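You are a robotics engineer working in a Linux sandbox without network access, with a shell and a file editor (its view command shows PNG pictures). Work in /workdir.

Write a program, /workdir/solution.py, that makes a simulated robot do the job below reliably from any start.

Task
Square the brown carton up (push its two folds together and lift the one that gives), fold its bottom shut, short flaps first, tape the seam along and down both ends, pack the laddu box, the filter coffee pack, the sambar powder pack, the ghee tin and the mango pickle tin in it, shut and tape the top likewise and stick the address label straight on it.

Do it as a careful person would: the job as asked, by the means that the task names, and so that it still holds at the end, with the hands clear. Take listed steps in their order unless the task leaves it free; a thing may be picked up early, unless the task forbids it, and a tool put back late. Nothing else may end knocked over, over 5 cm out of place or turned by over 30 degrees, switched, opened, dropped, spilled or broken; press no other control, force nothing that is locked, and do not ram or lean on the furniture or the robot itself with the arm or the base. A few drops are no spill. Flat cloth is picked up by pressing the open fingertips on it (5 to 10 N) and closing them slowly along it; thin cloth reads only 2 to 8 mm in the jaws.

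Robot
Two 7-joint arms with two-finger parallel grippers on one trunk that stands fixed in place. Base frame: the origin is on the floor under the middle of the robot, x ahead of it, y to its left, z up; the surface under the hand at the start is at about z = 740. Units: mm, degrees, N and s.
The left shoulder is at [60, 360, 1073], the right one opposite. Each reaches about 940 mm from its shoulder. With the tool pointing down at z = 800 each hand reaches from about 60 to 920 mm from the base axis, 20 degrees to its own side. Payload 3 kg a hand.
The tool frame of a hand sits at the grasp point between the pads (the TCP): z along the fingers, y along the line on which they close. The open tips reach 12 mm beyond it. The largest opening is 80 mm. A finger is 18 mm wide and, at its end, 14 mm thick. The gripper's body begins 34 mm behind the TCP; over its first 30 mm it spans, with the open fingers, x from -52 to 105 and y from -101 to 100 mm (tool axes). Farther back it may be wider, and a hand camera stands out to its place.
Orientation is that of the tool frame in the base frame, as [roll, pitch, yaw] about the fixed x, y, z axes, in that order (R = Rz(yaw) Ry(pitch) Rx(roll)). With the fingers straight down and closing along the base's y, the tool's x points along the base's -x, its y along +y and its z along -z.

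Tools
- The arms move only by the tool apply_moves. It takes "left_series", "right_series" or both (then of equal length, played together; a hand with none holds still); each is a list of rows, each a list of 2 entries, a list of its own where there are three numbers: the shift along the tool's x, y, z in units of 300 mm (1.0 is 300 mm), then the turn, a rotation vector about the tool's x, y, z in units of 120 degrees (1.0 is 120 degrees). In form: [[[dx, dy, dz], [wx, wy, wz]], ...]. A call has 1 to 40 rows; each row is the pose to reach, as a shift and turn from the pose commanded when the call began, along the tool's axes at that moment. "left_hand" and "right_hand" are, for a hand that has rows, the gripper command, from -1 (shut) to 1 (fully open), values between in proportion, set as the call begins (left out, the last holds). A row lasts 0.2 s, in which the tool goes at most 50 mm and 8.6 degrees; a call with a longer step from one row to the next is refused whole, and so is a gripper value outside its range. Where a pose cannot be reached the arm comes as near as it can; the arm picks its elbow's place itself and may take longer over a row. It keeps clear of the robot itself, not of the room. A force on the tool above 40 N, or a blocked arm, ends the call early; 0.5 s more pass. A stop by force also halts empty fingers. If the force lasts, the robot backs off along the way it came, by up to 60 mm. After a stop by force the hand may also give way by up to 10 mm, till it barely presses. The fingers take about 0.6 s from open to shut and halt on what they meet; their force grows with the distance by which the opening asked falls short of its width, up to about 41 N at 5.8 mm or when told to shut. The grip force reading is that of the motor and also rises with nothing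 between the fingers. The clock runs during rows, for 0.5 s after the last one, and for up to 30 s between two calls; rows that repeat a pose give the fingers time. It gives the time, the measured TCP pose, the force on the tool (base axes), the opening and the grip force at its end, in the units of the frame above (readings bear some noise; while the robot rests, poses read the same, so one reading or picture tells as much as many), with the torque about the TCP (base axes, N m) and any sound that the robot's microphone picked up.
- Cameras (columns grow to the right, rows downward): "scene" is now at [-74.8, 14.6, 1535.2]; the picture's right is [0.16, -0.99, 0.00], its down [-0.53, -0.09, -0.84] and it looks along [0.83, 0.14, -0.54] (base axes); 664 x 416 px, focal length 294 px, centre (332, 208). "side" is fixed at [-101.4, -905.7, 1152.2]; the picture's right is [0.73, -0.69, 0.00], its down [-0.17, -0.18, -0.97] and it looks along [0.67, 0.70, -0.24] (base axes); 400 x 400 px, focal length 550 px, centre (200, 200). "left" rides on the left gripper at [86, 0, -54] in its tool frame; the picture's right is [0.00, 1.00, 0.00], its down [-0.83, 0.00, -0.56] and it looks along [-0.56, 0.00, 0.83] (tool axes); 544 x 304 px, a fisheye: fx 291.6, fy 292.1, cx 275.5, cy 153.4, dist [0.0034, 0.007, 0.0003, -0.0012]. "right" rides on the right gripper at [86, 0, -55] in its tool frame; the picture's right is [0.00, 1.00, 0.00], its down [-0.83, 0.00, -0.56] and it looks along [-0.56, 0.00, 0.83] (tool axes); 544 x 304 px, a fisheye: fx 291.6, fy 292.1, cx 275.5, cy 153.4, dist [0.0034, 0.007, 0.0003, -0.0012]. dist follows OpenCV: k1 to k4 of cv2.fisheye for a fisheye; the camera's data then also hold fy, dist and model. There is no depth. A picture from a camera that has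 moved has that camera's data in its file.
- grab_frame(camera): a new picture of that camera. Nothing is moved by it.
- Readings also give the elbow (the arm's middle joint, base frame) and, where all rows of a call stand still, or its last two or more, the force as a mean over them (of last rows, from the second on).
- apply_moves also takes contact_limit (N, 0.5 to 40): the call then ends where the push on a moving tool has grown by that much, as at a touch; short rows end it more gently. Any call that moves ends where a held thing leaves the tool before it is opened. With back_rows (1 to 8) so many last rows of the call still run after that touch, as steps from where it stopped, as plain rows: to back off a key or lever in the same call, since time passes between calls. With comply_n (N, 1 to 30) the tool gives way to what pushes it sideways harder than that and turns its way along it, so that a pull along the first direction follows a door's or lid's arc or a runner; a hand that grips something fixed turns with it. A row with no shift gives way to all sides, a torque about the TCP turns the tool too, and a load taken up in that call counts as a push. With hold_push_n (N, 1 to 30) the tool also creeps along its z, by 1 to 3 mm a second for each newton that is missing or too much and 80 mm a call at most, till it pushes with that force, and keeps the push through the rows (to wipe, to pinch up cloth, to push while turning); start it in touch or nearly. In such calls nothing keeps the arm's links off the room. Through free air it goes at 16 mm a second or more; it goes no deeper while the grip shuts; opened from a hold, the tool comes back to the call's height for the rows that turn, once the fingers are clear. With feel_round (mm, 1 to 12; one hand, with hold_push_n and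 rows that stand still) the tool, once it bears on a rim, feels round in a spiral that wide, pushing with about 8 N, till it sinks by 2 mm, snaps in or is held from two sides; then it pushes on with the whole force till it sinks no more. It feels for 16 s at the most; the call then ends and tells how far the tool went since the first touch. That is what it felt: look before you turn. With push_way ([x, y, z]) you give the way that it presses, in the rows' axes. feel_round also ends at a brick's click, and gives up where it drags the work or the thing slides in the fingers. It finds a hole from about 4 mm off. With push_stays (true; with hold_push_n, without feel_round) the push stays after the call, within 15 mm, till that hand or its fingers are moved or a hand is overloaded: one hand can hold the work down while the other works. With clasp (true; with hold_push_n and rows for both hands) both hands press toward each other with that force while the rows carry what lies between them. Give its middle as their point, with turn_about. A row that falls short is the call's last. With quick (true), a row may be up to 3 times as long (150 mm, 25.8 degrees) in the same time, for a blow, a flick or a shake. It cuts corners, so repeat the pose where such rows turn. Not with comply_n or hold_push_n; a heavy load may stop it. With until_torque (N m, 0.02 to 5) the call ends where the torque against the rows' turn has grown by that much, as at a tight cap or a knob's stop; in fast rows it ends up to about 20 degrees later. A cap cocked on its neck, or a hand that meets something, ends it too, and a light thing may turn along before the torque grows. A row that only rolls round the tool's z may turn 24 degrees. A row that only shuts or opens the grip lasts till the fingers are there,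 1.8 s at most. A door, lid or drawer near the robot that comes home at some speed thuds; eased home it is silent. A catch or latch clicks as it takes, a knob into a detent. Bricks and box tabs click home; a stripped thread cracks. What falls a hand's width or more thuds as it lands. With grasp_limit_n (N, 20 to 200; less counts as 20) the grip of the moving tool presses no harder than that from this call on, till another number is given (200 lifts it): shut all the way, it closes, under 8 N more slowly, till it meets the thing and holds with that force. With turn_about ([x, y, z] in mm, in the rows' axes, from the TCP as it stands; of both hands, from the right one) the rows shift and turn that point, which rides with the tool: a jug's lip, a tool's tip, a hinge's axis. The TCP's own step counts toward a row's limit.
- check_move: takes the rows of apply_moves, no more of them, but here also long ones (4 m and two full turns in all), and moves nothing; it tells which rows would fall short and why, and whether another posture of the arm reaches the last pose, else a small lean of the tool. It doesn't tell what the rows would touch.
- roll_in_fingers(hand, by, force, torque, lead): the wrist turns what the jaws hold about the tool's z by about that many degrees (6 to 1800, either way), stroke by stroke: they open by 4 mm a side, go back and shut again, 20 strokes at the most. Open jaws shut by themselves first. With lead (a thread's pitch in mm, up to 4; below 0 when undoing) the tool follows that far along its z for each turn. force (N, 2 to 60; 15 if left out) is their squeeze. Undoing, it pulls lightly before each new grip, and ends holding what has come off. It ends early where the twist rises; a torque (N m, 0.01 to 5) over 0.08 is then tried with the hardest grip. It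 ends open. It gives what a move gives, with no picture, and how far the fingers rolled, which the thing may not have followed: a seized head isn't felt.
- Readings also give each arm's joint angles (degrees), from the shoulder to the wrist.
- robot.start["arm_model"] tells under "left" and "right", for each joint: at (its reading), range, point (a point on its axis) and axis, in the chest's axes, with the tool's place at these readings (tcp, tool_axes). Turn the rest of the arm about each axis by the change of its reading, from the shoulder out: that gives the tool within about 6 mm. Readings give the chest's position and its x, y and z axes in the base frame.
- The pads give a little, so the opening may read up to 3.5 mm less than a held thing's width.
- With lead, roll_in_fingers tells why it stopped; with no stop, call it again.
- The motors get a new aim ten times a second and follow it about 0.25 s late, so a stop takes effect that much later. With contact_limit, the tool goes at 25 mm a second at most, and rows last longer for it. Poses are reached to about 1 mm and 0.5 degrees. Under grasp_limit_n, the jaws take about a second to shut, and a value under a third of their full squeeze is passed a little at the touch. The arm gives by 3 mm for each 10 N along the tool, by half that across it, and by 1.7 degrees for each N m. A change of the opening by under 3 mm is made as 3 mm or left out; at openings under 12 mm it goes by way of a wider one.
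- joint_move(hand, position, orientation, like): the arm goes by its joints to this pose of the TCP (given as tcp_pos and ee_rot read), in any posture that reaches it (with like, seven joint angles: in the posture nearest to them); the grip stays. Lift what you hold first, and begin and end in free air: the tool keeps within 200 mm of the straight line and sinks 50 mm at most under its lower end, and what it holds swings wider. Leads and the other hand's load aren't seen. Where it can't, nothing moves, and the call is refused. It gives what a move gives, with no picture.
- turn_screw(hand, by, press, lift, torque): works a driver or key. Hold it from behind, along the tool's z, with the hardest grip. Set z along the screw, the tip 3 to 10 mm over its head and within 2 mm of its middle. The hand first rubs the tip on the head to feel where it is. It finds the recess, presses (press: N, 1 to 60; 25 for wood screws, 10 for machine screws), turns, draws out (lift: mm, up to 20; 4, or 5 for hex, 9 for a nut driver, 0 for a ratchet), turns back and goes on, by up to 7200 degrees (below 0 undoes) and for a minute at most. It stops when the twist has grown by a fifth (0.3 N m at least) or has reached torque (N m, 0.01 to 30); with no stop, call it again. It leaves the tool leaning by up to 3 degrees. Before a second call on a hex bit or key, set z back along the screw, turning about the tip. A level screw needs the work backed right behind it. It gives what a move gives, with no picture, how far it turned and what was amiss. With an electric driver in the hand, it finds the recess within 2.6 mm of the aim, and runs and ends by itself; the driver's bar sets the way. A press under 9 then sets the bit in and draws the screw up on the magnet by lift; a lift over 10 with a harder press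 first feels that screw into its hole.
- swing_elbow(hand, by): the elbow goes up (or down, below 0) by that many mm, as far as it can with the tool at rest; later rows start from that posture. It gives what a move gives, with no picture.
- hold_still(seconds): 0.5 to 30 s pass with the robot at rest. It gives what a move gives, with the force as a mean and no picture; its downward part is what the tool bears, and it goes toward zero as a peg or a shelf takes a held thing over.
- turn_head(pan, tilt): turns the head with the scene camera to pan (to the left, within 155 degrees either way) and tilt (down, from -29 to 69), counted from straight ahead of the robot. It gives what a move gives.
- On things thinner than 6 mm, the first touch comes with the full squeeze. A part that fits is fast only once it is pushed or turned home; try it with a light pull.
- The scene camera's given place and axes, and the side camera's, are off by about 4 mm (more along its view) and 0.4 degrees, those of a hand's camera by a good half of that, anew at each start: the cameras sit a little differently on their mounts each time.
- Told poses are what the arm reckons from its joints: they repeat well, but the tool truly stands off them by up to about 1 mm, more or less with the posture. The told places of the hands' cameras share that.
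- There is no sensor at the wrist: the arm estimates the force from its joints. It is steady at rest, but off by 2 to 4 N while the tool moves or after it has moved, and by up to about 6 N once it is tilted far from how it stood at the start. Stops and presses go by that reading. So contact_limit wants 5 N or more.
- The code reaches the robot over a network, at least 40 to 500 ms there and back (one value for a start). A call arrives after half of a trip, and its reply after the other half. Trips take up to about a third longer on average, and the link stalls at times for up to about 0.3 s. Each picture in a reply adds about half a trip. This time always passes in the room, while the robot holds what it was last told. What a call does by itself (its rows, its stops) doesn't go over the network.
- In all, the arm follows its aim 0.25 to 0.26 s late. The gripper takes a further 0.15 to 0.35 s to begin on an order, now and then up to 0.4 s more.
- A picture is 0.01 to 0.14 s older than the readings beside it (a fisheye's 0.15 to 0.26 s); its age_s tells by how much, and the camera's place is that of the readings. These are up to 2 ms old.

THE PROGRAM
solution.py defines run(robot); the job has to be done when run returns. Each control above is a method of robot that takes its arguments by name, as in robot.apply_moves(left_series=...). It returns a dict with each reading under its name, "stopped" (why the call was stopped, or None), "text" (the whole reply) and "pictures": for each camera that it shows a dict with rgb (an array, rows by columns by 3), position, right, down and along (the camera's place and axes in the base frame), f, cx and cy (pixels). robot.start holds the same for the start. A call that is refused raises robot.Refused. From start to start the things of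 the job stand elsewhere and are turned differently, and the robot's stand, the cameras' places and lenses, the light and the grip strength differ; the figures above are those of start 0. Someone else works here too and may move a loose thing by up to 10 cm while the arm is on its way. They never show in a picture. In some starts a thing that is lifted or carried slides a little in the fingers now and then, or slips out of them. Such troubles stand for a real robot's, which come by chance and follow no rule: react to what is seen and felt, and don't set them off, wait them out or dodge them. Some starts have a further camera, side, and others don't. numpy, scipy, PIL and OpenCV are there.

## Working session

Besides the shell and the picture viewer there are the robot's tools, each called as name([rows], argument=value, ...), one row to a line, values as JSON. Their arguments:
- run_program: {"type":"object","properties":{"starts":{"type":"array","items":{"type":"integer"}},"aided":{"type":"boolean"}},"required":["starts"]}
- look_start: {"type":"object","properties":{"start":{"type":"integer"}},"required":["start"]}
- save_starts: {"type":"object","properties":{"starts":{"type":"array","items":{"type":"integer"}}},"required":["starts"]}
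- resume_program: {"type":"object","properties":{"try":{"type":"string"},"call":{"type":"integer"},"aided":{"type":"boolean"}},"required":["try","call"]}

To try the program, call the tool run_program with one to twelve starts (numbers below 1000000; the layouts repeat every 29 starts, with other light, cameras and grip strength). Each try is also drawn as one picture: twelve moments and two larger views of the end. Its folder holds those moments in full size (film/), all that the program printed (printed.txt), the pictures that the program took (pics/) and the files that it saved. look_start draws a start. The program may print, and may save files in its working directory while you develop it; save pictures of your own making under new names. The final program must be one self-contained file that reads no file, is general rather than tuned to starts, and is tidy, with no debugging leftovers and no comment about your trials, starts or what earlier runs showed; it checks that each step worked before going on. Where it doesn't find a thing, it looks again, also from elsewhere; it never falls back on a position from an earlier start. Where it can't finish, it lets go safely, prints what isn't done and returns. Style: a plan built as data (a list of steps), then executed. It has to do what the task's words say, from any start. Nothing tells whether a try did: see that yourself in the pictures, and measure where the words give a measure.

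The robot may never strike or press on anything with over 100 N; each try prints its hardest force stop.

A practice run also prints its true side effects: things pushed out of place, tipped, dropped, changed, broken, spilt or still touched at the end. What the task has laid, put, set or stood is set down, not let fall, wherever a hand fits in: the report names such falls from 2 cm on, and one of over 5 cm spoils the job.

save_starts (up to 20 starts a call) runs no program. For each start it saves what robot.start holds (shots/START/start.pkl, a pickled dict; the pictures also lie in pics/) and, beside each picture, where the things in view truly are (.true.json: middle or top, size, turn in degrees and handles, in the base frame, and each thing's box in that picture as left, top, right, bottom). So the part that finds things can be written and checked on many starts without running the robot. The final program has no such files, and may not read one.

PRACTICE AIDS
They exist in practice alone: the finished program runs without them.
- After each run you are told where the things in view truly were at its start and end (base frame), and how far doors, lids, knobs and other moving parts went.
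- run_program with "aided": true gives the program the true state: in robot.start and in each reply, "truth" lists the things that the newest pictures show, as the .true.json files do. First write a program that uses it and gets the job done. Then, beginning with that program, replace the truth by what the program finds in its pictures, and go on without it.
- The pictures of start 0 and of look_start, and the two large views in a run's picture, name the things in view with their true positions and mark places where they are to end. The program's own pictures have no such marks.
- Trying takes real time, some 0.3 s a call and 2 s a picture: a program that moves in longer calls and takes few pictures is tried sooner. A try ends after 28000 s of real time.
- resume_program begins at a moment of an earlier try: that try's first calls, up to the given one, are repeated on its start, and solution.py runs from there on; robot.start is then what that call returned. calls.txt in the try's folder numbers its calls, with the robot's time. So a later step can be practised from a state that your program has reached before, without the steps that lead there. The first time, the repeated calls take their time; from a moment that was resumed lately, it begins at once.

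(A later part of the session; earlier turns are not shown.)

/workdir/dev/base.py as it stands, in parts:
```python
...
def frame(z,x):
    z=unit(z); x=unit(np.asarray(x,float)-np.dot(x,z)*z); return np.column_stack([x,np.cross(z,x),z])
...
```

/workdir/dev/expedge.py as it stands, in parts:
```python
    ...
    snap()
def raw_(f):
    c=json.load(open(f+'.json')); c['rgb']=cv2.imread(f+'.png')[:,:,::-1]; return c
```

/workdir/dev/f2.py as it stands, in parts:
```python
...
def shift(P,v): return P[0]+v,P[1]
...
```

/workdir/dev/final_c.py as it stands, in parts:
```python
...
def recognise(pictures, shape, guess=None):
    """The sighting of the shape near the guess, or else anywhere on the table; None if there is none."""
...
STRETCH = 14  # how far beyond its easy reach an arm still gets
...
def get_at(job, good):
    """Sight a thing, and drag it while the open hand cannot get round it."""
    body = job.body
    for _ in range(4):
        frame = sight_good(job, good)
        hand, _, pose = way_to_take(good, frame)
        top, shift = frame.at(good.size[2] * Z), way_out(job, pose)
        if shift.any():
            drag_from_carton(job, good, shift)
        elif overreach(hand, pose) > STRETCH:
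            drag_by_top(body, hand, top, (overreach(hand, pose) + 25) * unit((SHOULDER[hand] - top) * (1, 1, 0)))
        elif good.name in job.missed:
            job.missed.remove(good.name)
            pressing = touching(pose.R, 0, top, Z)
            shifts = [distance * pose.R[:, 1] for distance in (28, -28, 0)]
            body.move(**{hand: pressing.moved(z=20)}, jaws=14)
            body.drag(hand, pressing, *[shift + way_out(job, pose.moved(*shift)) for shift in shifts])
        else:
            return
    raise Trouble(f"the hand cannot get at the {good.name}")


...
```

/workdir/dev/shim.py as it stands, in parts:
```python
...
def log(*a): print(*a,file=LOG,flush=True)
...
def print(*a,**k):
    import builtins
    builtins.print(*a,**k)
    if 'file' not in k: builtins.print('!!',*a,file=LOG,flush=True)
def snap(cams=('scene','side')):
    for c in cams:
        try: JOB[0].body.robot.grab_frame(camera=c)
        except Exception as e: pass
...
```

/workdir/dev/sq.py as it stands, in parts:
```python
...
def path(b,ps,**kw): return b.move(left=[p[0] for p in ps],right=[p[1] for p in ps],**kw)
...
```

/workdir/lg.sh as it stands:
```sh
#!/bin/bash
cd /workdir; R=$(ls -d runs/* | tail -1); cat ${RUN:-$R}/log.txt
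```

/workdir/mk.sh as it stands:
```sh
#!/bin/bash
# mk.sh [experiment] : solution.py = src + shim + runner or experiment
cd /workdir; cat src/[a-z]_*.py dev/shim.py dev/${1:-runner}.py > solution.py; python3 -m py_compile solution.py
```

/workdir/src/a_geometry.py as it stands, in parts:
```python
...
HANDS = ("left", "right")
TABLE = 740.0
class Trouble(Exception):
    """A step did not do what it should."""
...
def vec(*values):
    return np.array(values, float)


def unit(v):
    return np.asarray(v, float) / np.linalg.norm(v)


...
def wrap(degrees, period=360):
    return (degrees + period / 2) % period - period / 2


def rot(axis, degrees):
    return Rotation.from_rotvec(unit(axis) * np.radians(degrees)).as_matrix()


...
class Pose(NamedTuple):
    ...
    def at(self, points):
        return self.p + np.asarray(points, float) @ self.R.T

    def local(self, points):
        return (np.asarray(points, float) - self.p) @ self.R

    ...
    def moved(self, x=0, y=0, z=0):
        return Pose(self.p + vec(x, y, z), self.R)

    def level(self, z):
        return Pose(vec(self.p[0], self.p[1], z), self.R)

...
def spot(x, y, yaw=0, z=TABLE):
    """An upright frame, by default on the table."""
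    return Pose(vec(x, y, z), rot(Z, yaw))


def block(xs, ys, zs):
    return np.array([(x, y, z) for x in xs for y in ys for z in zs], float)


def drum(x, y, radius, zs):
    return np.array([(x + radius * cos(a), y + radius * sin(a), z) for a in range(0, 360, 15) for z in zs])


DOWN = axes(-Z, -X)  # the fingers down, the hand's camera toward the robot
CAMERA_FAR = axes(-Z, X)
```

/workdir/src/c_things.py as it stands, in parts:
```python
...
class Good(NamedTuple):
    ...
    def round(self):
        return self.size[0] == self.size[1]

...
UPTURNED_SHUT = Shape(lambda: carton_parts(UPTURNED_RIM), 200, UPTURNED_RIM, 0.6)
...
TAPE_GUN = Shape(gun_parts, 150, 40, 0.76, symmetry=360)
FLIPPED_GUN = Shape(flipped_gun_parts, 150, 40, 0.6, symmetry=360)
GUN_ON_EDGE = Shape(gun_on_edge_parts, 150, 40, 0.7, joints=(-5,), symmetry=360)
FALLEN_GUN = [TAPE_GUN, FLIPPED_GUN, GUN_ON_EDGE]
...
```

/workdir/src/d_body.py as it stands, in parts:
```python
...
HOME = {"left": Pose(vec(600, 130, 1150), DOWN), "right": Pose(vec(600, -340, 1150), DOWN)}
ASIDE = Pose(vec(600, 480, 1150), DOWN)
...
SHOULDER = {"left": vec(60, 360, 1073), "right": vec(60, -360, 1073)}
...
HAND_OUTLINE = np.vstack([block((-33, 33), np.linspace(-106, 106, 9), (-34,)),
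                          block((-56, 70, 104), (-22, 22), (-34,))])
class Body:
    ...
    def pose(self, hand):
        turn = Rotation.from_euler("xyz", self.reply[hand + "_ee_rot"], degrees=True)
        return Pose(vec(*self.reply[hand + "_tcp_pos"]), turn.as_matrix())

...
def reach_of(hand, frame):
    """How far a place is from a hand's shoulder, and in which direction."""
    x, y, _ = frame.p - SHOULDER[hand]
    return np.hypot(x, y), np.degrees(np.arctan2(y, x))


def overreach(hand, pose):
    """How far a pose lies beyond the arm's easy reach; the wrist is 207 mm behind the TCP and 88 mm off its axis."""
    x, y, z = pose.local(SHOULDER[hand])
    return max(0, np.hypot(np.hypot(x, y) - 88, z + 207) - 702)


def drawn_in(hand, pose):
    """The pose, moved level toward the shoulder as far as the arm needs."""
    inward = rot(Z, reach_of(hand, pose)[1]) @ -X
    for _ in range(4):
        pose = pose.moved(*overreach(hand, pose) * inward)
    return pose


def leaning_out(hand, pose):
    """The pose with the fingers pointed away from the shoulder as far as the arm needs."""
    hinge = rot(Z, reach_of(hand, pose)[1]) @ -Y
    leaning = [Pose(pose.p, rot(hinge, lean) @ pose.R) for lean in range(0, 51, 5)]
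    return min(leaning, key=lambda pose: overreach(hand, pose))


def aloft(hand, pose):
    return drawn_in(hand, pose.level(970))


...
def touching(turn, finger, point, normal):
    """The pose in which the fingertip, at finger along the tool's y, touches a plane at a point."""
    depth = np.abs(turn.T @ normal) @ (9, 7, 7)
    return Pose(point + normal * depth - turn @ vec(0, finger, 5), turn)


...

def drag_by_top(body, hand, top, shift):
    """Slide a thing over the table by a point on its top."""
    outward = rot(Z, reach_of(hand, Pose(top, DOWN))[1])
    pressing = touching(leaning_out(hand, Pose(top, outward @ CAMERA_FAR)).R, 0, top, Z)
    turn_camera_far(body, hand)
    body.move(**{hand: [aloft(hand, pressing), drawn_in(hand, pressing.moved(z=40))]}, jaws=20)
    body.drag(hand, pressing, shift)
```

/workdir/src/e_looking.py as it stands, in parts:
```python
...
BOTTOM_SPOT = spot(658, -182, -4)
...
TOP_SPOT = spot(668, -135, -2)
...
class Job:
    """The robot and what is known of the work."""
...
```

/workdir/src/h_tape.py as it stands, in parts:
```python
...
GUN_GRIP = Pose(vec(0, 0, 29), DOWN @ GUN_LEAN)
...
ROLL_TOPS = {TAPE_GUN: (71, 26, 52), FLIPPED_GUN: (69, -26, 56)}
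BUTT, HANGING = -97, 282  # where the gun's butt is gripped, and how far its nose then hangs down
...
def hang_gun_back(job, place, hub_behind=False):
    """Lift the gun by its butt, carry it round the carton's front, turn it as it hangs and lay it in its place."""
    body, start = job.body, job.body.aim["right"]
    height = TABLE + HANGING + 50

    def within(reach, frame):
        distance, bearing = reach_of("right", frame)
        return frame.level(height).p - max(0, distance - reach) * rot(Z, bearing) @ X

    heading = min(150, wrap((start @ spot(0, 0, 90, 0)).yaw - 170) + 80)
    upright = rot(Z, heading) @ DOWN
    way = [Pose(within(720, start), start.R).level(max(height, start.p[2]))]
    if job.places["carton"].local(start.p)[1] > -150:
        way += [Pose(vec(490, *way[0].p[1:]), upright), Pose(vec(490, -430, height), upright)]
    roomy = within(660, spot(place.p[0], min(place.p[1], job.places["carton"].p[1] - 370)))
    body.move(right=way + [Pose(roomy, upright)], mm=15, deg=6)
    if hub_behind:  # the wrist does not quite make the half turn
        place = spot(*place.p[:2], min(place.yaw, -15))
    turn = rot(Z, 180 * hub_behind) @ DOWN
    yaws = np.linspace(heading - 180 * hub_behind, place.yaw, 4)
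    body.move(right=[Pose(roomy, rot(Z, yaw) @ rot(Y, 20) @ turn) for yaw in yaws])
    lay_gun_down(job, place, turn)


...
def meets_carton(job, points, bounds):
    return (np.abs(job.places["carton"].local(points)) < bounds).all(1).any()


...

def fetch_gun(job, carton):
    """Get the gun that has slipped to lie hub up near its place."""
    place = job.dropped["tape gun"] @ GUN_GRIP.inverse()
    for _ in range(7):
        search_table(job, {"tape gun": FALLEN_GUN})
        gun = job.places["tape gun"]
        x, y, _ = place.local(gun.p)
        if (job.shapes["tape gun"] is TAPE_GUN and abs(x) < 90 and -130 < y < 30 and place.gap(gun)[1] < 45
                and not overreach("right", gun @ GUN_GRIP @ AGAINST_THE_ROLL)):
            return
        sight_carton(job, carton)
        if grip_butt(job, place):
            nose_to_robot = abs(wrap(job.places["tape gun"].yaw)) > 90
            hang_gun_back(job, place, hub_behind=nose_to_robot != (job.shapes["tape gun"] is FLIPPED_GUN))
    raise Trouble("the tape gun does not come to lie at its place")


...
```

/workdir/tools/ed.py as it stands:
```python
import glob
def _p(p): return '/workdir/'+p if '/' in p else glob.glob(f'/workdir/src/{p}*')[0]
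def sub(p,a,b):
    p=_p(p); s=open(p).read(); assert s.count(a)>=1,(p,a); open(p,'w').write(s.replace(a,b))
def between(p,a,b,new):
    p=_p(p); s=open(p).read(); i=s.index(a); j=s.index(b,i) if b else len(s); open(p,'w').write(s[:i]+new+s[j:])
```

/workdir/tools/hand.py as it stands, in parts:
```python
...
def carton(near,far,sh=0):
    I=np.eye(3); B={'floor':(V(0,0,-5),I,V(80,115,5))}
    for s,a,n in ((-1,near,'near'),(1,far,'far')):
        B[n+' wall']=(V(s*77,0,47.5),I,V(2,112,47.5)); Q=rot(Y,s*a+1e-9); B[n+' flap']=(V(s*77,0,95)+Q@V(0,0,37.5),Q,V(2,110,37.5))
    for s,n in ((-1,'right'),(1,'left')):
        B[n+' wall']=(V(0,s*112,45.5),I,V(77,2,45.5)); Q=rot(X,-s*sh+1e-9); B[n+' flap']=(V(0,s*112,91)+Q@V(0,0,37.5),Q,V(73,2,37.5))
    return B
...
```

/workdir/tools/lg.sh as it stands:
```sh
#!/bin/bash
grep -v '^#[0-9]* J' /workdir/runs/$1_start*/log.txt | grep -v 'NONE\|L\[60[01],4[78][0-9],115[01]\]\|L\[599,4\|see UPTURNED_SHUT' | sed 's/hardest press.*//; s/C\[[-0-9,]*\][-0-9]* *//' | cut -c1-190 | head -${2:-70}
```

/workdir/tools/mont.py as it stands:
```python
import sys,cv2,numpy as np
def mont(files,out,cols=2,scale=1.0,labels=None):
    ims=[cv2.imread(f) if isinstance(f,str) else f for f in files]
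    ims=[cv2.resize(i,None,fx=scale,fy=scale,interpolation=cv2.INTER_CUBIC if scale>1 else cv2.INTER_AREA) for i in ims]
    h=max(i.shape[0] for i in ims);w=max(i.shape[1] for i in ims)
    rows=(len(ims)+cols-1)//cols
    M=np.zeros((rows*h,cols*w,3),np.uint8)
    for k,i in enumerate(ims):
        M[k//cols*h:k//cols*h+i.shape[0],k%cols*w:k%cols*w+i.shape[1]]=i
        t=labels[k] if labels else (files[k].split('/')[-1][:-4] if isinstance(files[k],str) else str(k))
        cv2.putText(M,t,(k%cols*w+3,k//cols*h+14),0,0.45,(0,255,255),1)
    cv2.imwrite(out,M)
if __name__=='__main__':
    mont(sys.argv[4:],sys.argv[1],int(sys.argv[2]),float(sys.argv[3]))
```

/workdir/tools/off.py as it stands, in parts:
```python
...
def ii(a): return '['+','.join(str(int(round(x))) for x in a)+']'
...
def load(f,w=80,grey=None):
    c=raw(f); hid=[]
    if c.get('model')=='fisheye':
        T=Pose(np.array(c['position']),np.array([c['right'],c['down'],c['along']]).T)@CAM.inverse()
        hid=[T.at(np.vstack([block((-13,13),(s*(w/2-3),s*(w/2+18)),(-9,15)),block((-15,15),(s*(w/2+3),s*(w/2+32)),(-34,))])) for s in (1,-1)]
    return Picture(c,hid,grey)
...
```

resume_program(try="148_start2074", call=197, aided=true)

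```text
start 2074: the program ran to its end; ended at 522 s after 30 calls; force stops 0; side effects: none; picture: runs/156_start2074/film.png
truly, at the start (base frame, mm): brown carton middle [715.0, -65.0, 742.0], turned -90.0 degrees; laddu box middle [630.0, 240.0, 757.0], turned 2.0 degrees; brown carton inside top [670.0, -65.0, 818.0], turned -90.0 degrees; filter coffee pack middle [630.0, 130.0, 758.0], turned 2.0 degrees; sambar powder pack middle [775.0, 240.0, 755.0], turned 2.0 degrees; ghee tin middle [755.0, 135.0, 760.0], turned -90.0 degrees; mango pickle tin middle [850.0, 135.0, 760.0], turned -90.0 degrees; address label middle [920.0, -310.0, 815.0], turned -90.0 degrees; brown carton back bottom flap middle [626.0, -215.0, 751.0], turned to 0.0 degrees (shut 90.0, open 0.0); brown carton right bottom flap middle [630.0, -250.0, 744.0], turned to -0.0 degrees (shut 90.0, open 0.0); brown carton front bottom flap middle [626.0, -65.0, 742.0], turned to 0.0 degrees (shut 90.0, open 0.0); brown carton back wall middle [715.0, -215.0, 751.0], turned to 178.0 degrees (shut 90.0, open 0.0); brown carton left bottom flap middle [630.0, -30.0, 748.0], turned to 0.0 degrees (shut 90.0, open 0.0); brown carton right wall middle [715.0, -251.0, 744.0], turned to 2.0 degrees (shut 90.0, open 0.0); brown carton left wall middle [715.0, -30.0, 748.0], turned to 2.0 degrees (shut 90.0, open 0.0); brown carton back top flap middle [804.0, -215.0, 751.0], turned to 0.0 degrees (shut 90.0, open 0.0)
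truly, at the end (base frame, mm): brown carton middle [577.0, -218.0, 866.0], turned -96.0 degrees; laddu box middle [630.0, 240.0, 757.0], turned 2.0 degrees; brown carton inside top [653.0, -225.0, 911.0], turned -96.0 degrees; filter coffee pack middle [630.0, 130.0, 758.0], turned 2.0 degrees; sambar powder pack middle [775.0, 240.0, 755.0], turned 2.0 degrees; ghee tin middle [755.0, 135.0, 760.0], turned -90.0 degrees; mango pickle tin middle [850.0, 135.0, 760.0], turned -90.0 degrees; address label middle [920.0, -310.0, 815.0], turned -90.0 degrees; brown carton right bottom flap middle [646.0, -299.0, 913.0], turned to 90.0 degrees (shut 90.0, open 0.0); brown carton front bottom flap middle [615.0, -222.0, 917.0], turned to 90.3 degrees (shut 90.0, open 0.0); brown carton back bottom flap middle [692.0, -231.0, 917.0], turned to 90.3 degrees (shut 90.0, open 0.0); brown carton right wall middle [642.0, -337.0, 866.0], turned to 89.4 degrees (shut 90.0, open 0.0); brown carton left bottom flap middle [660.0, -153.0, 913.0], turned to 90.0 degrees (shut 90.0, open 0.0); brown carton back wall middle [730.0, -234.0, 866.0], turned to 90.6 degrees (shut 90.0, open 0.0); brown carton left wall middle [664.0, -115.0, 866.0], turned to 89.4 degrees (shut 90.0, open 0.0); brown carton right top flap middle [642.0, -337.0, 782.0], turned to 0.0 degrees (shut 90.0, open 0.0)
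truly, parts that move: brown carton back bottom flap turns from 90 (shut) to 0 (open) degrees: 0 at the start, 0 to 90.3 on the way, 90.3 at the end; brown carton right bottom flap turns from 90 (shut) to 0 (open) degrees: -0 at the start, -0 to 90 on the way, 90 at the end; brown carton front bottom flap turns from 90 (shut) to 0 (open) degrees: 0 at the start, 0 to 90.3 on the way, 90.3 at the end; brown carton back wall turns from 90 (shut) to 0 (open) degrees: 178 at the start, 90.6 to 178 on the way, 90.6 at the end; brown carton left bottom flap turns from 90 (shut) to 0 (open) degrees: 0 at the start, 0 to 90 on the way, 90 at the end; brown carton right wall turns from 90 (shut) to 0 (open) degrees: 2 at the start, 2 to 89.4 on the way, 89.4 at the end; brown carton left wall turns from 90 (shut) to 0 (open) degrees: 2 at the start, 2 to 89.4 on the way, 89.4 at the end; brown carton back top flap turns from 90 (shut) to 0 (open) degrees: 0 at the start, 0 to 0 on the way, 0 at the end
```

```bash
cd /workdir; tools/lg.sh 156 100 | grep -v '^#[0-9]* L'
```

```text
#1 R[808,-490,888] w79.9 | 
#2 R[808,-490,838] | 
#3 R[808,-491,838] w53.8 g21 | red[815,-478,789]-111t90 
#4 R[744,-555,863] | red[731,-549,815]-20t90 
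#5 R[743,-556,838] F[-3,0,-5] | red[731,-549,790]-20t90 
#6 R[743,-556,838] w79.9 | 
#7 R[743,-555,1040] | 
PLACED
#17 R[641,-506,1054] | 
   see GUN_ON_EDGE [695,-538] -20.8 [-14] m0.91 s1.00 err[ 227.8 -306. ] -14.8 
#19 R[630,-380,1050] | 
#20 R[756,-578,903] w19.5 | 
#21 R[756,-578,868] e[0,0,9]/0 | stopped in row 9 (right hand): the force on the tool changed by as much as was asked; the 
#22 R[728,-652,851] e[0,0,-17]/0 q[-32,48,11,81,-10,52,-181] | red[716,-587,790]-35t46 
#23 R[728,-652,970] | red[693,-627,769]-33 
RESULT ok
```

```bash
cd /workdir; cat > tools/simfetch.py <<'E'
exec(open('/workdir/tools/off.py').read())
import collections
rng=np.random.default_rng(int(sys.argv[1]) if len(sys.argv)>1 else 0)
def outline(shape):
    s=-1 if shape is FLIPPED_GUN else 1
    return np.vstack([block(range(-117,12,15),(-12,12),(0,)),drum(71,26*s,55,(0,))[::2],block((130,160,195),(-45*s,-15*s),(0,))])
class Fail(Exception): pass
class B:
    def __init__(s): s.aim=dict(HOME)
    def move(s,left=None,right=None,**k):
        for h,w in (('left',left),('right',right)):
            if w is None: continue
            for p in (w if isinstance(w,list) else [w]):
                s.aim[h]=p
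                if overreach(h,p)>STRETCH+8: raise Fail('reach '+S['act'])
                if meets_carton(job,p.at(HAND_OUTLINE),(77,112,RIM)): raise Fail('hand on carton '+S['act'])
        return False
    def grip(s,*a,**k): pass
    def width(s,h): return 22
    def drag(s,hand,pose,*shifts):
        s.move(**{hand:pose})
        sh=shifts[0]
        for k in range(1,11):
            g=S['gun'].moved(*sh/10)
            s.move(**{hand:pose.moved(*sh*k/10)})
            if meets_carton(job,g.at(outline(S['shape'])),(70,105,1)): raise Fail('gun dragged into carton')
            S['gun']=g
S={}
def search_table(j,sought): j.places['tape gun']=S['gun']; j.shapes['tape gun']=S['shape']
def sight_carton(*a): pass
def sight_gun(j,shapes): S['act']='butt'; return S['gun']
def turn_camera_far(*a): pass
def hang_gun_back(j,place,hub_behind=False): S['log'].append('hang'); S['gun']=place; S['shape']=TAPE_GUN
_draw=draw_gun
def draw_gun(j,g,w): S['act']='draw'; S['log'].append('draw'); _draw(j,g,w)
_swing=swing_handle_out
def swing_handle_out(j,g):
    S['act']='swing'; S['log'].append('swing'); P=[]; mv=j.body.move
    def rec(**k):
        mv(**k)
        if k.get('mm')==10: P.append([v for h,v in k.items() if h in HANDS][0].p)
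    j.body.move=rec
    try: _swing(j,g)
    finally: del j.body.move
    a,b=g.local(P[0]),g.local(P[1]); s=-1 if S['shape'] is FLIPPED_GUN else 1
    if a[0]>-8 or a[0]<-125 or abs(a[1])<22 or a[1]*b[1]>0: raise Fail('swing misses')
    c=vec(71,26*s,0); sg=np.sign(b[1]-a[1])
    for ang in range(0,90,2):
        n=g@Pose(c,rot(Z,-sg*ang))@Pose(-c,np.eye(3))
        if sg*n.local(P[1])[1]<-22: break
    if meets_carton(job,n.at(outline(S['shape'])),(62,97,1)): S['log'].append('(nose shoves carton)')
    S['gun']=spot(*n.p[:2],n.yaw)
res=collections.Counter(); bad=[]; N=0; lens=collections.Counter()
region=sys.argv[2] if len(sys.argv)>2 else 'right'
while N<1500:
    job=Job.__new__(Job); job.body=B(); job.places={}; job.shapes={}; job.dropped={}
    RIM=[178,105][N%2]; C=[BOTTOM_SPOT,TOP_SPOT][N%2].moved(rng.uniform(-8,8),rng.uniform(-45,10)); job.places['carton']=C
    place=spot(rng.uniform(700,760),rng.uniform(-560,-490),rng.uniform(-15,15)); job.dropped['tape gun']=place@GUN_GRIP
    shape=[TAPE_GUN,FLIPPED_GUN][rng.integers(2)]; yaw=rng.uniform(-180,180)
    cy=rng.uniform(-640,-300) if region=='right' else rng.uniform(-100,120) if region=='left' else rng.uniform(-330,-60)
    g=spot(rng.uniform(580,860),cy,yaw)@spot(-55,0,0,0)
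    o=g.at(outline(shape))
    if meets_carton(job,o,(80,115,1)) or (np.abs(o-vec(920,-310,TABLE))<(50,65,1)).all(1).any(): continue
    N+=1; S.update(gun=g,shape=shape,log=[],act='')
    try: fetch_gun(job,None); r='ok'; lens[len(S['log'])]+=1
    except Fail as f: r=str(f)
    except Trouble as t: r='loop'
    res[r]+=1
    if r!='ok': bad.append((r,ii(C.local(g.p)[:2]),round(yaw),'F' if shape is FLIPPED_GUN else 'H',RIM,S['log'][:4],ii(C.local(S['gun'].p)[:2]),round(S['gun'].yaw)))
print(res,sorted(lens.items()))
for k in res:
    for b in [b for b in bad if b[0]==k][:int(sys.argv[3]) if len(sys.argv)>3 else 5]: print(b)
E
python3 tools/simfetch.py 0 right 6
```

```text
Counter({'ok': 1368, 'hand on carton swing': 78, 'hand on carton draw': 27, 'swing misses': 17, 'reach swing': 10}) [(0, 64), (1, 827), (2, 375), (3, 99), (4, 3)]
('hand on carton swing', '[7,-205]', -22, 'H', 105, ['swing'], '[7,-205]', -22)
('hand on carton swing', '[112,-118]', -89, 'H', 178, ['swing'], '[112,-118]', -89)
('hand on carton swing', '[-4,-193]', -152, 'F', 105, ['swing'], '[-4,-193]', -152)
('hand on carton swing', '[57,-222]', -60, 'F', 105, ['swing'], '[57,-222]', -60)
('hand on carton swing', '[172,-165]', -59, 'H', 178, ['swing'], '[172,-165]', -59)
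('hand on carton swing', '[50,-164]', -152, 'H', 178, ['swing'], '[50,-164]', -152)
('reach swing', '[159,-154]', -101, 'H', 178, ['swing'], '[159,-154]', -101)
('reach swing', '[159,-239]', -94, 'F', 105, ['swing'], '[159,-239]', -94)
('reach swing', '[146,-234]', -93, 'H', 105, ['swing'], '[146,-234]', -93)
('reach swing', '[169,-182]', -106, 'F', 178, ['swing'], '[169,-182]', -106)
('reach swing', '[160,-218]', -96, 'F', 178, ['swing'], '[160,-218]', -96)
('reach swing', '[130,-183]', -96, 'H', 105, ['swing'], '[130,-183]', -96)
('hand on carton draw', '[102,-199]', -171, 'F', 178, ['draw'], '[102,-199]', -171)
('hand on carton draw', '[199,-256]', 167, 'F', 178, ['draw'], '[173,-255]', 167)
('hand on carton draw', '[236,-221]', 159, 'F', 178, ['draw'], '[174,-240]', 159)
('hand on carton draw', '[175,-119]', -108, 'F', 105, ['draw'], '[160,-136]', -108)
('hand on carton draw', '[181,-228]', 149, 'F', 105, ['draw'], '[173,-236]', 149)
('hand on carton draw', '[119,-255]', 160, 'F', 178, ['draw'], '[119,-255]', 160)
('swing misses', '[93,-170]', -127, 'F', 105, ['swing'], '[93,-170]', -127)
('swing misses', '[114,-64]', -110, 'H', 178, ['swing'], '[114,-64]', -110)
('swing misses', '[142,-139]', -121, 'H', 105, ['draw', 'swing'], '[99,-186]', -121)
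('swing misses', '[-67,-143]', -43, 'F', 178, ['swing'], '[-67,-143]', -43)
('swing misses', '[102,-200]', -126, 'H', 105, ['swing'], '[102,-200]', -126)
('swing misses', '[112,-181]', -119, 'F', 178, ['swing'], '[112,-181]', -119)
```

```bash
cd /workdir; cp -r src dev/src_156; cat > /tmp/e5.py <<'E'
exec(open('/workdir/tools/ed.py').read())
between('h_tape','def swing_handle_out(','def fetch_gun(','''def depth_in_carton(job, points):
    """How far the deepest of these points lies within the carton and a margin round it."""
    return max(0, ((85, 120, 220) - np.abs(job.places["carton"].local(points))).min(1).max())


def cramp(job, hand, pose):
    return overreach(hand, pose) + depth_in_carton(job, pose.at(HAND_OUTLINE))


def on_butt(job, gun):
    """The right hand's least cramped pose on the gun's butt."""
    turn = rot(Z, wrap(gun.yaw, 180)) @ DOWN
    return min((Pose(gun.at(vec(BUTT, 0, 29)), rot(gun.R[:, 1], -lean) @ turn) for lean in (0, 10, 20)),
               key=lambda pose: cramp(job, "right", pose))


def drag_gun(job, top, shift):
    """Drag the gun by a point on its roll, with the hand on that side of the carton, turned to keep clear of it."""
    side = int(np.sign(job.places["carton"].local(top)[1]))
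    hand, other = HANDS[::side]
    pressing = min((pressing_on(hand, top, twist * side) for twist in (0, 45, 90)),
                   key=lambda pose: cramp(job, hand, pose) + cramp(job, hand, pose.moved(*shift)))
    job.body.move(**{other: HOME[other].moved(y=-200 * side)})
    drag_by_top(job.body, hand, pressing, shift)


def topple_gun(job, gun):
    """Draw the upright roll's top sideways: toward the plate, unless the gun would then fall on the carton."""
    side = 1 if depth_in_carton(job, gun.at(block(range(-115, 200, 35), (-65, -110), (0,)))) else -1
    drag_gun(job, gun.at(vec(71, 15 * side, 111)), side * 80 * gun.R[:, 1])


def draw_gun(job, gun, awkwardness):
    """Slide the gun, past the carton and well on the table, to where it lies least awkwardly."""
    top = gun.at(ROLL_TOPS[job.shapes["tape gun"]])
    outline = np.vstack([gun.at(block(range(-115, 200, 35), (-15, 15), (0,))), drum(*top[:2], 55, (TABLE,))])

    def cost(shift):
        on_the_way = depth_in_carton(job, np.vstack([outline + share * shift for share in (0.4, 0.7, 1)]))
        return (4 * on_the_way + 4 * max(0, 620 - top[0] - shift[0]) + np.linalg.norm(shift) / 10
                + sum(awkwardness(gun.moved(*share * shift)) for share in (0.8, 1)))

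    drag_gun(job, top, min((length * rot(Z, bearing) @ X for length in range(40, 191, 30)
                            for bearing in range(0, 360, 15)), key=cost))


def grip_butt(job, place):
    """Grip the gun's butt lightly, so that the gun can swing in the fingers, or else make it easier to get at."""
    body = job.body

    def awkwardness(frame):
        too_far_right = place.p[1] - 250 - frame.at(block((BUTT, 130), (0,), (0,)))[:, 1].min()
        return cramp(job, "right", on_butt(job, frame)) + max(0, too_far_right)

    body.move(left=ASIDE)
    gun = sight_gun(job, FALLEN_GUN)
    if job.shapes["tape gun"] is GUN_ON_EDGE:
        topple_gun(job, gun)
        return False
    if awkwardness(gun):
        draw_gun(job, gun, awkwardness)
        return False
    butt = on_butt(job, gun)
    body.move(right=[drawn_in("right", butt.level(1040)), butt.moved(z=45)], jaws=62)
    if body.move(right=butt, mm=10, contact_limit=10):
        raise Trouble("the hand does not get to the tape gun's butt")
    body.grip("right", 0, hold=6, grasp_limit_n=20)
    if not 18 < body.width("right") < 28:
        raise Trouble("the tape gun's butt is not in the jaws")
    return True


''')
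between('d_body','def drag_by_top(',None,'''def pressing_on(hand, top, twist=0):
    """The pose with the fingertips on a point, the camera on their far side unless twisted from there."""
    outward = rot(Z, reach_of(hand, Pose(top, DOWN))[1] + twist)
    return touching(leaning_out(hand, Pose(top, outward @ CAMERA_FAR)).R, 0, top, Z)


def drag_by_top(body, hand, pressing, shift):
    """Slide a thing over the table with the fingertips on its top."""
    turn_camera_far(body, hand)
    body.move(**{hand: [aloft(hand, pressing), drawn_in(hand, pressing.moved(z=40))]}, jaws=20)
    body.drag(hand, pressing, shift)
''')
sub('i_goods','''            drag_by_top(body, hand, top, (overreach(hand, pose) + 25) * unit((SHOULDER[hand] - top) * (1, 1, 0)))
''','''            inward = unit((SHOULDER[hand] - top) * (1, 1, 0))
            drag_by_top(body, hand, pressing_on(hand, top), (overreach(hand, pose) + 25) * inward)
''')
s=open('/workdir/tools/simfetch.py').read()
i=s.index('_swing=swing'); j=s.index('res=collections')
s=s[:i]+'def meets_carton(job,points,bounds): return (np.abs(job.places["carton"].local(points)) < bounds).all(1).any()\n'+s[j:]
s=s.replace('N<1500','N<int(os.environ.get("N",600))')
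open('/workdir/tools/simfetch.py','w').write(s)
E
python3 /tmp/e5.py; grep -n "drag_by_top\|meets_carton" src/*.py; time python3 tools/simfetch.py 0 right 6;  N=200 python3 tools/simfetch.py 0 left 5
```

```text
src/d_body.py:183:def drag_by_top(body, hand, pressing, shift):
src/h_tape.py:150:    drag_by_top(job.body, hand, pressing, shift)
src/i_goods.py:97:            drag_by_top(body, hand, pressing_on(hand, top), (overreach(hand, pose) + 25) * inward)
Counter({'ok': 594, 'gun dragged into carton': 4, 'reach draw': 2}) [(0, 28), (1, 330), (2, 233), (3, 2), (4, 1)]
('gun dragged into carton', '[205,-264]', 117, 'H', 178, ['draw'], '[139,-287]', 117)
('gun dragged into carton', '[203,-273]', 115, 'H', 178, ['draw'], '[154,-276]', 115)
('gun dragged into carton', '[169,-272]', 137, 'H', 178, ['draw'], '[121,-263]', 137)
('gun dragged into carton', '[-81,-170]', -79, 'F', 178, ['draw'], '[-60,-201]', -79)
('reach draw', '[172,-165]', -59, 'H', 178, ['draw'], '[197,-177]', -59)
('reach draw', '[140,-225]', -59, 'F', 105, ['draw'], '[187,-210]', -59)
Counter({'ok': 88, 'hand on carton draw': 59, 'loop': 20, 'gun dragged into carton': 19, 'reach draw': 14}) [(1, 34), (2, 48), (3, 5), (4, 1)]
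('reach draw', '[139,24]', 83, 'F', 105, ['draw'], '[119,-64]', 83)
('reach draw', '[149,70]', 62, 'H', 105, ['draw'], '[166,43]', 62)
('reach draw', '[113,112]', 113, 'F', 105, ['draw'], '[128,88]', 113)
('reach draw', '[123,111]', 76, 'H', 105, ['draw'], '[140,84]', 76)
('reach draw', '[117,181]', 23, 'H', 178, ['draw'], '[163,233]', 23)
('hand on carton draw', '[170,329]', -150, 'H', 178, ['draw', 'draw'], '[-1,254]', -150)
('hand on carton draw', '[125,260]', -165, 'H', 178, ['draw'], '[39,231]', -165)
('hand on carton draw', '[-23,161]', -176, 'F', 105, ['draw'], '[-23,161]', -176)
('hand on carton draw', '[86,300]', 178, 'H', 178, ['draw', 'draw', 'draw', 'draw'], '[10,222]', 178)
('hand on carton draw', '[102,303]', 173, 'H', 178, ['draw', 'draw'], '[34,212]', 173)
('gun dragged into carton', '[102,298]', -148, 'F', 105, ['draw'], '[49,241]', -148)
('gun dragged into carton', '[-70,293]', -120, 'F', 105, ['draw'], '[-35,260]', -120)
('gun dragged into carton', '[5,360]', -79, 'F', 178, ['draw', 'draw'], '[-23,291]', -79)
('gun dragged into carton', '[127,321]', -128, 'F', 178, ['draw'], '[54,296]', -128)
('gun dragged into carton', '[61,324]', -131, 'F', 178, ['draw'], '[35,294]', -131)
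('loop', '[203,277]', 149, 'F', 178, ['draw', 'draw', 'draw', 'draw'], '[22,232]', 149)
('loop', '[200,228]', -180, 'F', 105, ['draw', 'draw', 'draw', 'draw'], '[18,172]', -180)
('loop', '[168,149]', 142, 'F', 105, ['draw', 'draw', 'draw', 'draw'], '[-8,320]', 142)
('loop', '[102,281]', 139, 'H', 178, ['draw', 'draw', 'draw', 'draw'], '[35,238]', 139)
('loop', '[156,178]', 127, 'H', 105, ['draw', 'draw', 'draw', 'draw'], '[7,308]', 127)
real	0m11.103s
user	0m11.205s
sys	0m0.064s
```

```bash
cd /workdir; cat > /tmp/t3.py <<'E'
exec(open('/workdir/tools/off.py').read())
from multiprocessing import Pool
def one(R):
    try: pr=open(R+'/printed.txt').read()
    except Exception: return []
    if not any('tape the' in l and ('left the tool' in l or 'shifted' in l) for l in pr.splitlines()): return []
    fs=sorted(glob.glob(R+'/pics/*_right.json')); out=[]; home=None; g=None; last=-99
    for f in fs:
        if 'true' in f: continue
        c=json.load(open(f)); n=int(os.path.basename(f).split('_')[0])
        if np.linalg.norm(np.array(c['position'])-(514,-340,1204))>12: continue
        if g is None: g=load(f[:-5]).grey
        if n<30: continue
        if n-last<60: last=n; continue
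        last=n; p=load(f[:-5],grey=g); r=[(s,k) for k,sh in zip('HFE',FALLEN_GUN) if (s:=recognise([p],sh))]
        if r:
            s,k=max(r,key=lambda t:t[0].match*t[0].seen); out.append(f"{k}{ii(s.frame.p[:2])}{s.frame.yaw:.0f}")
        else: out.append('?%d'%n)
    return [os.path.basename(R)]+out
Rs=[R for R in sorted(glob.glob('/workdir/runs/*')) if os.path.isdir(R+'/pics') and len(glob.glob(R+'/pics/*.png'))>60 and os.path.exists(R+'/pics/000_right.png')]
print(len(Rs))
with Pool(6) as P:
    for o in P.map(one,Rs):
        if o: print(*o)
E
nproc; time python3 /tmp/t3.py
```

```text
2
61
123_start119 H[721,-644]79
123_start122 H[731,-648]43
123_start130 H[826,-652]93
131_start208 H[696,-576]38 H[704,-500]31
131_start215 H[715,-543]28 H[857,-529]120
132_start1421 E[823,-553]148
139_start2031 H[838,-650]110
139_start2036 H[707,-551]26 E[776,-711]119
139_start2037 H[751,-488]23
145_start2042 H[722,-541]29
145_start2045 H[702,-561]21
145_start2063 H[720,-539]4
145_start2065 H[678,-540]15 H[649,-583]10
148_start2074 H[903,-586]81 F[835,-452]-104
148_start2078 E[679,-674]92
real	0m35.321s
user	1m5.258s
sys	0m1.682s
```

```bash
cd /workdir; sed -i 's/for twist in (0, 45, 90))/for twist in range(0, 121, 30))/' src/h_tape.py; sed -i 's/rng.uniform(-640,-300)/rng.uniform(-730,-300)/' tools/simfetch.py; N=1000 python3 tools/simfetch.py 1 right 4;  N=200 python3 tools/simfetch.py 0 left 0; echo '{}' > dev/cfg.json; ./mk.sh expedge
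```

```text
Counter({'ok': 989, 'reach draw': 6, 'gun dragged into carton': 3, 'hand on carton draw': 2}) [(0, 37), (1, 526), (2, 413), (3, 13)]
('hand on carton draw', '[205,-199]', 109, 'H', 178, ['draw'], '[179,-228]', 109)
('hand on carton draw', '[211,-186]', 165, 'F', 178, ['draw'], '[184,-204]', 165)
('reach draw', '[168,-295]', -60, 'F', 105, ['draw'], '[199,-285]', -60)
('reach draw', '[117,-481]', -73, 'F', 105, ['draw'], '[151,-470]', -73)
('reach draw', '[152,-261]', -61, 'H', 105, ['draw'], '[176,-283]', -61)
('reach draw', '[169,-144]', -75, 'F', 178, ['draw'], '[220,-219]', -75)
('gun dragged into carton', '[167,-286]', 123, 'H', 178, ['draw'], '[153,-284]', 123)
('gun dragged into carton', '[252,-211]', 135, 'H', 178, ['draw'], '[216,-223]', 135)
('gun dragged into carton', '[244,-210]', 145, 'H', 178, ['draw'], '[244,-210]', 145)
Counter({'ok': 89, 'loop': 60, 'hand on carton draw': 19, 'gun dragged into carton': 17, 'reach draw': 15}) [(1, 34), (2, 48), (3, 5), (4, 2)]
```

resume_program(try="148_start2074", call=197, aided=true)

```text
start 2074: the program ran to its end; ended at 627 s after 67 calls; force stops 0; side effects: none; picture: runs/157_start2074/film.png
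truly, at the start (base frame, mm): brown carton middle [715.0, -65.0, 742.0], turned -90.0 degrees; laddu box middle [630.0, 240.0, 757.0], turned 2.0 degrees; brown carton inside top [670.0, -65.0, 818.0], turned -90.0 degrees; filter coffee pack middle [630.0, 130.0, 758.0], turned 2.0 degrees; sambar powder pack middle [775.0, 240.0, 755.0], turned 2.0 degrees; ghee tin middle [755.0, 135.0, 760.0], turned -90.0 degrees; mango pickle tin middle [850.0, 135.0, 760.0], turned -90.0 degrees; address label middle [920.0, -310.0, 815.0], turned -90.0 degrees; brown carton back bottom flap middle [626.0, -215.0, 751.0], turned to 0.0 degrees (shut 90.0, open 0.0); brown carton right bottom flap middle [630.0, -250.0, 744.0], turned to -0.0 degrees (shut 90.0, open 0.0); brown carton front bottom flap middle [626.0, -65.0, 742.0], turned to 0.0 degrees (shut 90.0, open 0.0); brown carton back wall middle [715.0, -215.0, 751.0], turned to 178.0 degrees (shut 90.0, open 0.0); brown carton left bottom flap middle [630.0, -30.0, 748.0], turned to 0.0 degrees (shut 90.0, open 0.0); brown carton right wall middle [715.0, -251.0, 744.0], turned to 2.0 degrees (shut 90.0, open 0.0); brown carton left wall middle [715.0, -30.0, 748.0], turned to 2.0 degrees (shut 90.0, open 0.0); brown carton back top flap middle [804.0, -215.0, 751.0], turned to 0.0 degrees (shut 90.0, open 0.0)
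truly, at the end (base frame, mm): brown carton middle [562.0, -216.0, 866.0], turned -96.0 degrees; laddu box middle [630.0, 240.0, 757.0], turned 2.0 degrees; brown carton inside top [638.0, -224.0, 911.0], turned -96.0 degrees; filter coffee pack middle [630.0, 130.0, 758.0], turned 2.0 degrees; sambar powder pack middle [775.0, 240.0, 755.0], turned 2.0 degrees; ghee tin middle [755.0, 135.0, 760.0], turned -90.0 degrees; mango pickle tin middle [850.0, 135.0, 760.0], turned -90.0 degrees; address label middle [920.0, -310.0, 815.0], turned -90.0 degrees; brown carton right bottom flap middle [631.0, -298.0, 913.0], turned to 90.0 degrees (shut 90.0, open 0.0); brown carton front bottom flap middle [600.0, -220.0, 917.0], turned to 90.3 degrees (shut 90.0, open 0.0); brown carton back bottom flap middle [677.0, -230.0, 917.0], turned to 90.3 degrees (shut 90.0, open 0.0); brown carton right wall middle [627.0, -336.0, 866.0], turned to 89.4 degrees (shut 90.0, open 0.0); brown carton left bottom flap middle [646.0, -152.0, 913.0], turned to 90.0 degrees (shut 90.0, open 0.0); brown carton back wall middle [715.0, -234.0, 866.0], turned to 90.6 degrees (shut 90.0, open 0.0); brown carton left wall middle [650.0, -114.0, 866.0], turned to 89.4 degrees (shut 90.0, open 0.0); brown carton right top flap middle [626.0, -336.0, 782.0], turned to 0.0 degrees (shut 90.0, open 0.0)
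truly, parts that move: brown carton back bottom flap turns from 90 (shut) to 0 (open) degrees: 0 at the start, 0 to 90.3 on the way, 90.3 at the end; brown carton right bottom flap turns from 90 (shut) to 0 (open) degrees: -0 at the start, -0 to 90 on the way, 90 at the end; brown carton front bottom flap turns from 90 (shut) to 0 (open) degrees: 0 at the start, 0 to 90.3 on the way, 90.3 at the end; brown carton back wall turns from 90 (shut) to 0 (open) degrees: 178 at the start, 90.6 to 178 on the way, 90.6 at the end; brown carton left bottom flap turns from 90 (shut) to 0 (open) degrees: 0 at the start, 0 to 90 on the way, 90 at the end; brown carton right wall turns from 90 (shut) to 0 (open) degrees: 2 at the start, 2 to 89.4 on the way, 89.4 at the end; brown carton left wall turns from 90 (shut) to 0 (open) degrees: 2 at the start, 2 to 89.4 on the way, 89.4 at the end; brown carton back top flap turns from 90 (shut) to 0 (open) degrees: 0 at the start, -1.1 to 0.7 on the way, -1.1 at the end
```

```bash
cd /workdir; tools/lg.sh 157 100 | grep -v '^#[0-9]* L'; echo '{"to":[690,-520,-8]}' > dev/cfg.json
```

```text
#10 R[828,-500,972] | 
   see GUN_ON_EDGE [830,-437] -110.6 [-24] m0.85 s0.88 err[ 351.1 -191.5] 75.4 
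#13 R[630,-380,1050] | 
#14 R[790,-498,904] w20.1 | 
#15 R[791,-498,860] F[-3,2,2] | red[809,-479,792]-111t90 
#16 R[716,-470,849] e[0,0,-10]/0 | red[742,-444,769]-117 
#17 R[716,-470,971] | 
#30 R[731,-456,972] | 
   see TAPE_GUN [747,-404] -117.8  m0.90 s1.00  
#33 R[631,-380,1050] | 
#34 R[737,-479,845] w20.5 | 
#35 R[737,-480,811] e[1,0,11]/0 | stopped in row 9 (right hand): the force on the tool changed by as much as was asked; the 
#36 R[757,-544,810] F[-3,4,10] | red[762,-509,769]-117 
#37 R[756,-547,964] e[-1,-2,-6]/0 | 
#47 R[751,-522,971] | 
   see TAPE_GUN [765,-470] -117.5  m0.91 s1.00  
#49 R[810,-384,815] w61.7 | 
#50 R[810,-384,769] | 
#51 R[810,-384,769] w22.1 g20 | 
#52 R[504,-383,1072] F[-1,0,-5] | red[500,-428,936]-117t71 
#53 R[680,-586,1072] F[-2,0,-4] | red[676,-632,936]-117t71 
#54 R[680,-586,1072] F[-2,0,-4] | red[677,-568,929]172t91 
#55 R[742,-528,1042] F[0,-1,-4] | red[791,-524,899]-15t70 
#56 R[550,-477,856] | red[690,-497,805]-15t15 
#57 R[621,-496,793] | red[766,-517,772]-15t1 
#58 R[621,-496,776] e[0,0,3]/0 F[-3,2,5] | red[767,-517,773]-15t5 
#59 R[621,-496,777] e[0,0,4]/1 w62.0 | red[765,-516,769]-14 
#60 R[621,-496,1020] F[-4,0,-2] | 
RESULT ok
```

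```bash
cd /workdir; cat > /tmp/e6.py <<'E'
exec(open('/workdir/tools/ed.py').read())
sub('h_tape','''    if job.places["carton"].local(start.p)[1] > -150:
        way += [Pose(vec(490''','''    x, y, _ = job.places["carton"].local(start.p)
    if x > 90 and -230 < y < 100:
        way += [way[0].moved(y=-230 - y)]
    elif y > -150:
        way += [Pose(vec(490''')
sub('h_tape','carry it round the carton\'s front, turn','carry it round the carton, turn')
sub('dev/expedge.py',"""    snap()
def raw_""","""    if 'again' in CFG:
        gun=sight_gun(job,FALLEN_GUN); top=gun.at(ROLL_TOPS[TAPE_GUN]); drag_gun(job,top,vec(*CFG['again'],top[2])-top); log('PLACED')
        try: fetch_gun(job,UPTURNED_SHUT); log('RESULT ok')
        except Trouble as t: log('!!',t)
    snap()
def raw_""")
E
python3 /tmp/e6.py; echo '{"again":[720,-408]}' > dev/cfg.json; ./mk.sh expedge
```

```text
(no output)
```

resume_program(try="148_start2074", call=197, aided=true)

```text
start 2074: the program ran to its end; ended at 769 s after 118 calls; force stops 0; side effects: none; picture: runs/158_start2074/film.png
truly, at the start (base frame, mm): brown carton middle [715.0, -65.0, 742.0], turned -90.0 degrees; laddu box middle [630.0, 240.0, 757.0], turned 2.0 degrees; brown carton inside top [670.0, -65.0, 818.0], turned -90.0 degrees; filter coffee pack middle [630.0, 130.0, 758.0], turned 2.0 degrees; sambar powder pack middle [775.0, 240.0, 755.0], turned 2.0 degrees; ghee tin middle [755.0, 135.0, 760.0], turned -90.0 degrees; mango pickle tin middle [850.0, 135.0, 760.0], turned -90.0 degrees; address label middle [920.0, -310.0, 815.0], turned -90.0 degrees; brown carton back bottom flap middle [626.0, -215.0, 751.0], turned to 0.0 degrees (shut 90.0, open 0.0); brown carton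 right bottom flap middle [630.0, -250.0, 744.0], turned to -0.0 degrees (shut 90.0, open 0.0); brown carton front bottom flap middle [626.0, -65.0, 742.0], turned to 0.0 degrees (shut 90.0, open 0.0); brown carton back wall middle [715.0, -215.0, 751.0], turned to 178.0 degrees (shut 90.0, open 0.0); brown carton left bottom flap middle [630.0, -30.0, 748.0], turned to 0.0 degrees (shut 90.0, open 0.0); brown carton right wall middle [715.0, -251.0, 744.0], turned to 2.0 degrees (shut 90.0, open 0.0); brown carton left wall middle [715.0, -30.0, 748.0], turned to 2.0 degrees (shut 90.0, open 0.0); brown carton back top flap middle [804.0, -215.0, 751.0], turned to 0.0 degrees (shut 90.0, open 0.0)
truly, at the end (base frame, mm): brown carton middle [576.0, -215.0, 866.0], turned -96.0 degrees; laddu box middle [630.0, 240.0, 757.0], turned 2.0 degrees; brown carton inside top [653.0, -224.0, 911.0], turned -96.0 degrees; filter coffee pack middle [630.0, 130.0, 758.0], turned 2.0 degrees; sambar powder pack middle [775.0, 240.0, 755.0], turned 2.0 degrees; ghee tin middle [755.0, 135.0, 760.0], turned -90.0 degrees; mango pickle tin middle [850.0, 135.0, 760.0], turned -90.0 degrees; address label middle [920.0, -310.0, 815.0], turned -90.0 degrees; brown carton right bottom flap middle [645.0, -298.0, 913.0], turned to 90.0 degrees (shut 90.0, open 0.0); brown carton front bottom flap middle [614.0, -219.0, 917.0], turned to 90.3 degrees (shut 90.0, open 0.0); brown carton back bottom flap middle [691.0, -229.0, 917.0], turned to 90.3 degrees (shut 90.0, open 0.0); brown carton right wall middle [640.0, -336.0, 866.0], turned to 89.4 degrees (shut 90.0, open 0.0); brown carton left bottom flap middle [661.0, -151.0, 913.0], turned to 90.0 degrees (shut 90.0, open 0.0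); brown carton back wall middle [729.0, -234.0, 866.0], turned to 90.6 degrees (shut 90.0, open 0.0); brown carton left wall middle [665.0, -113.0, 866.0], turned to 89.4 degrees (shut 90.0, open 0.0); brown carton right top flap middle [640.0, -336.0, 782.0], turned to 0.0 degrees (shut 90.0, open 0.0)
truly, parts that move: brown carton back bottom flap turns from 90 (shut) to 0 (open) degrees: 0 at the start, 0 to 90.3 on the way, 90.3 at the end; brown carton right bottom flap turns from 90 (shut) to 0 (open) degrees: -0 at the start, -0 to 90 on the way, 90 at the end; brown carton front bottom flap turns from 90 (shut) to 0 (open) degrees: 0 at the start, 0 to 90.3 on the way, 90.3 at the end; brown carton back wall turns from 90 (shut) to 0 (open) degrees: 178 at the start, 90.6 to 178 on the way, 90.6 at the end; brown carton left bottom flap turns from 90 (shut) to 0 (open) degrees: 0 at the start, 0 to 90 on the way, 90 at the end; brown carton right wall turns from 90 (shut) to 0 (open) degrees: 2 at the start, 2 to 89.4 on the way, 89.4 at the end; brown carton left wall turns from 90 (shut) to 0 (open) degrees: 2 at the start, 2 to 89.4 on the way, 89.4 at the end; brown carton back top flap turns from 90 (shut) to 0 (open) degrees: 0 at the start, 0 to 0.7 on the way, 0.7 at the end
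```

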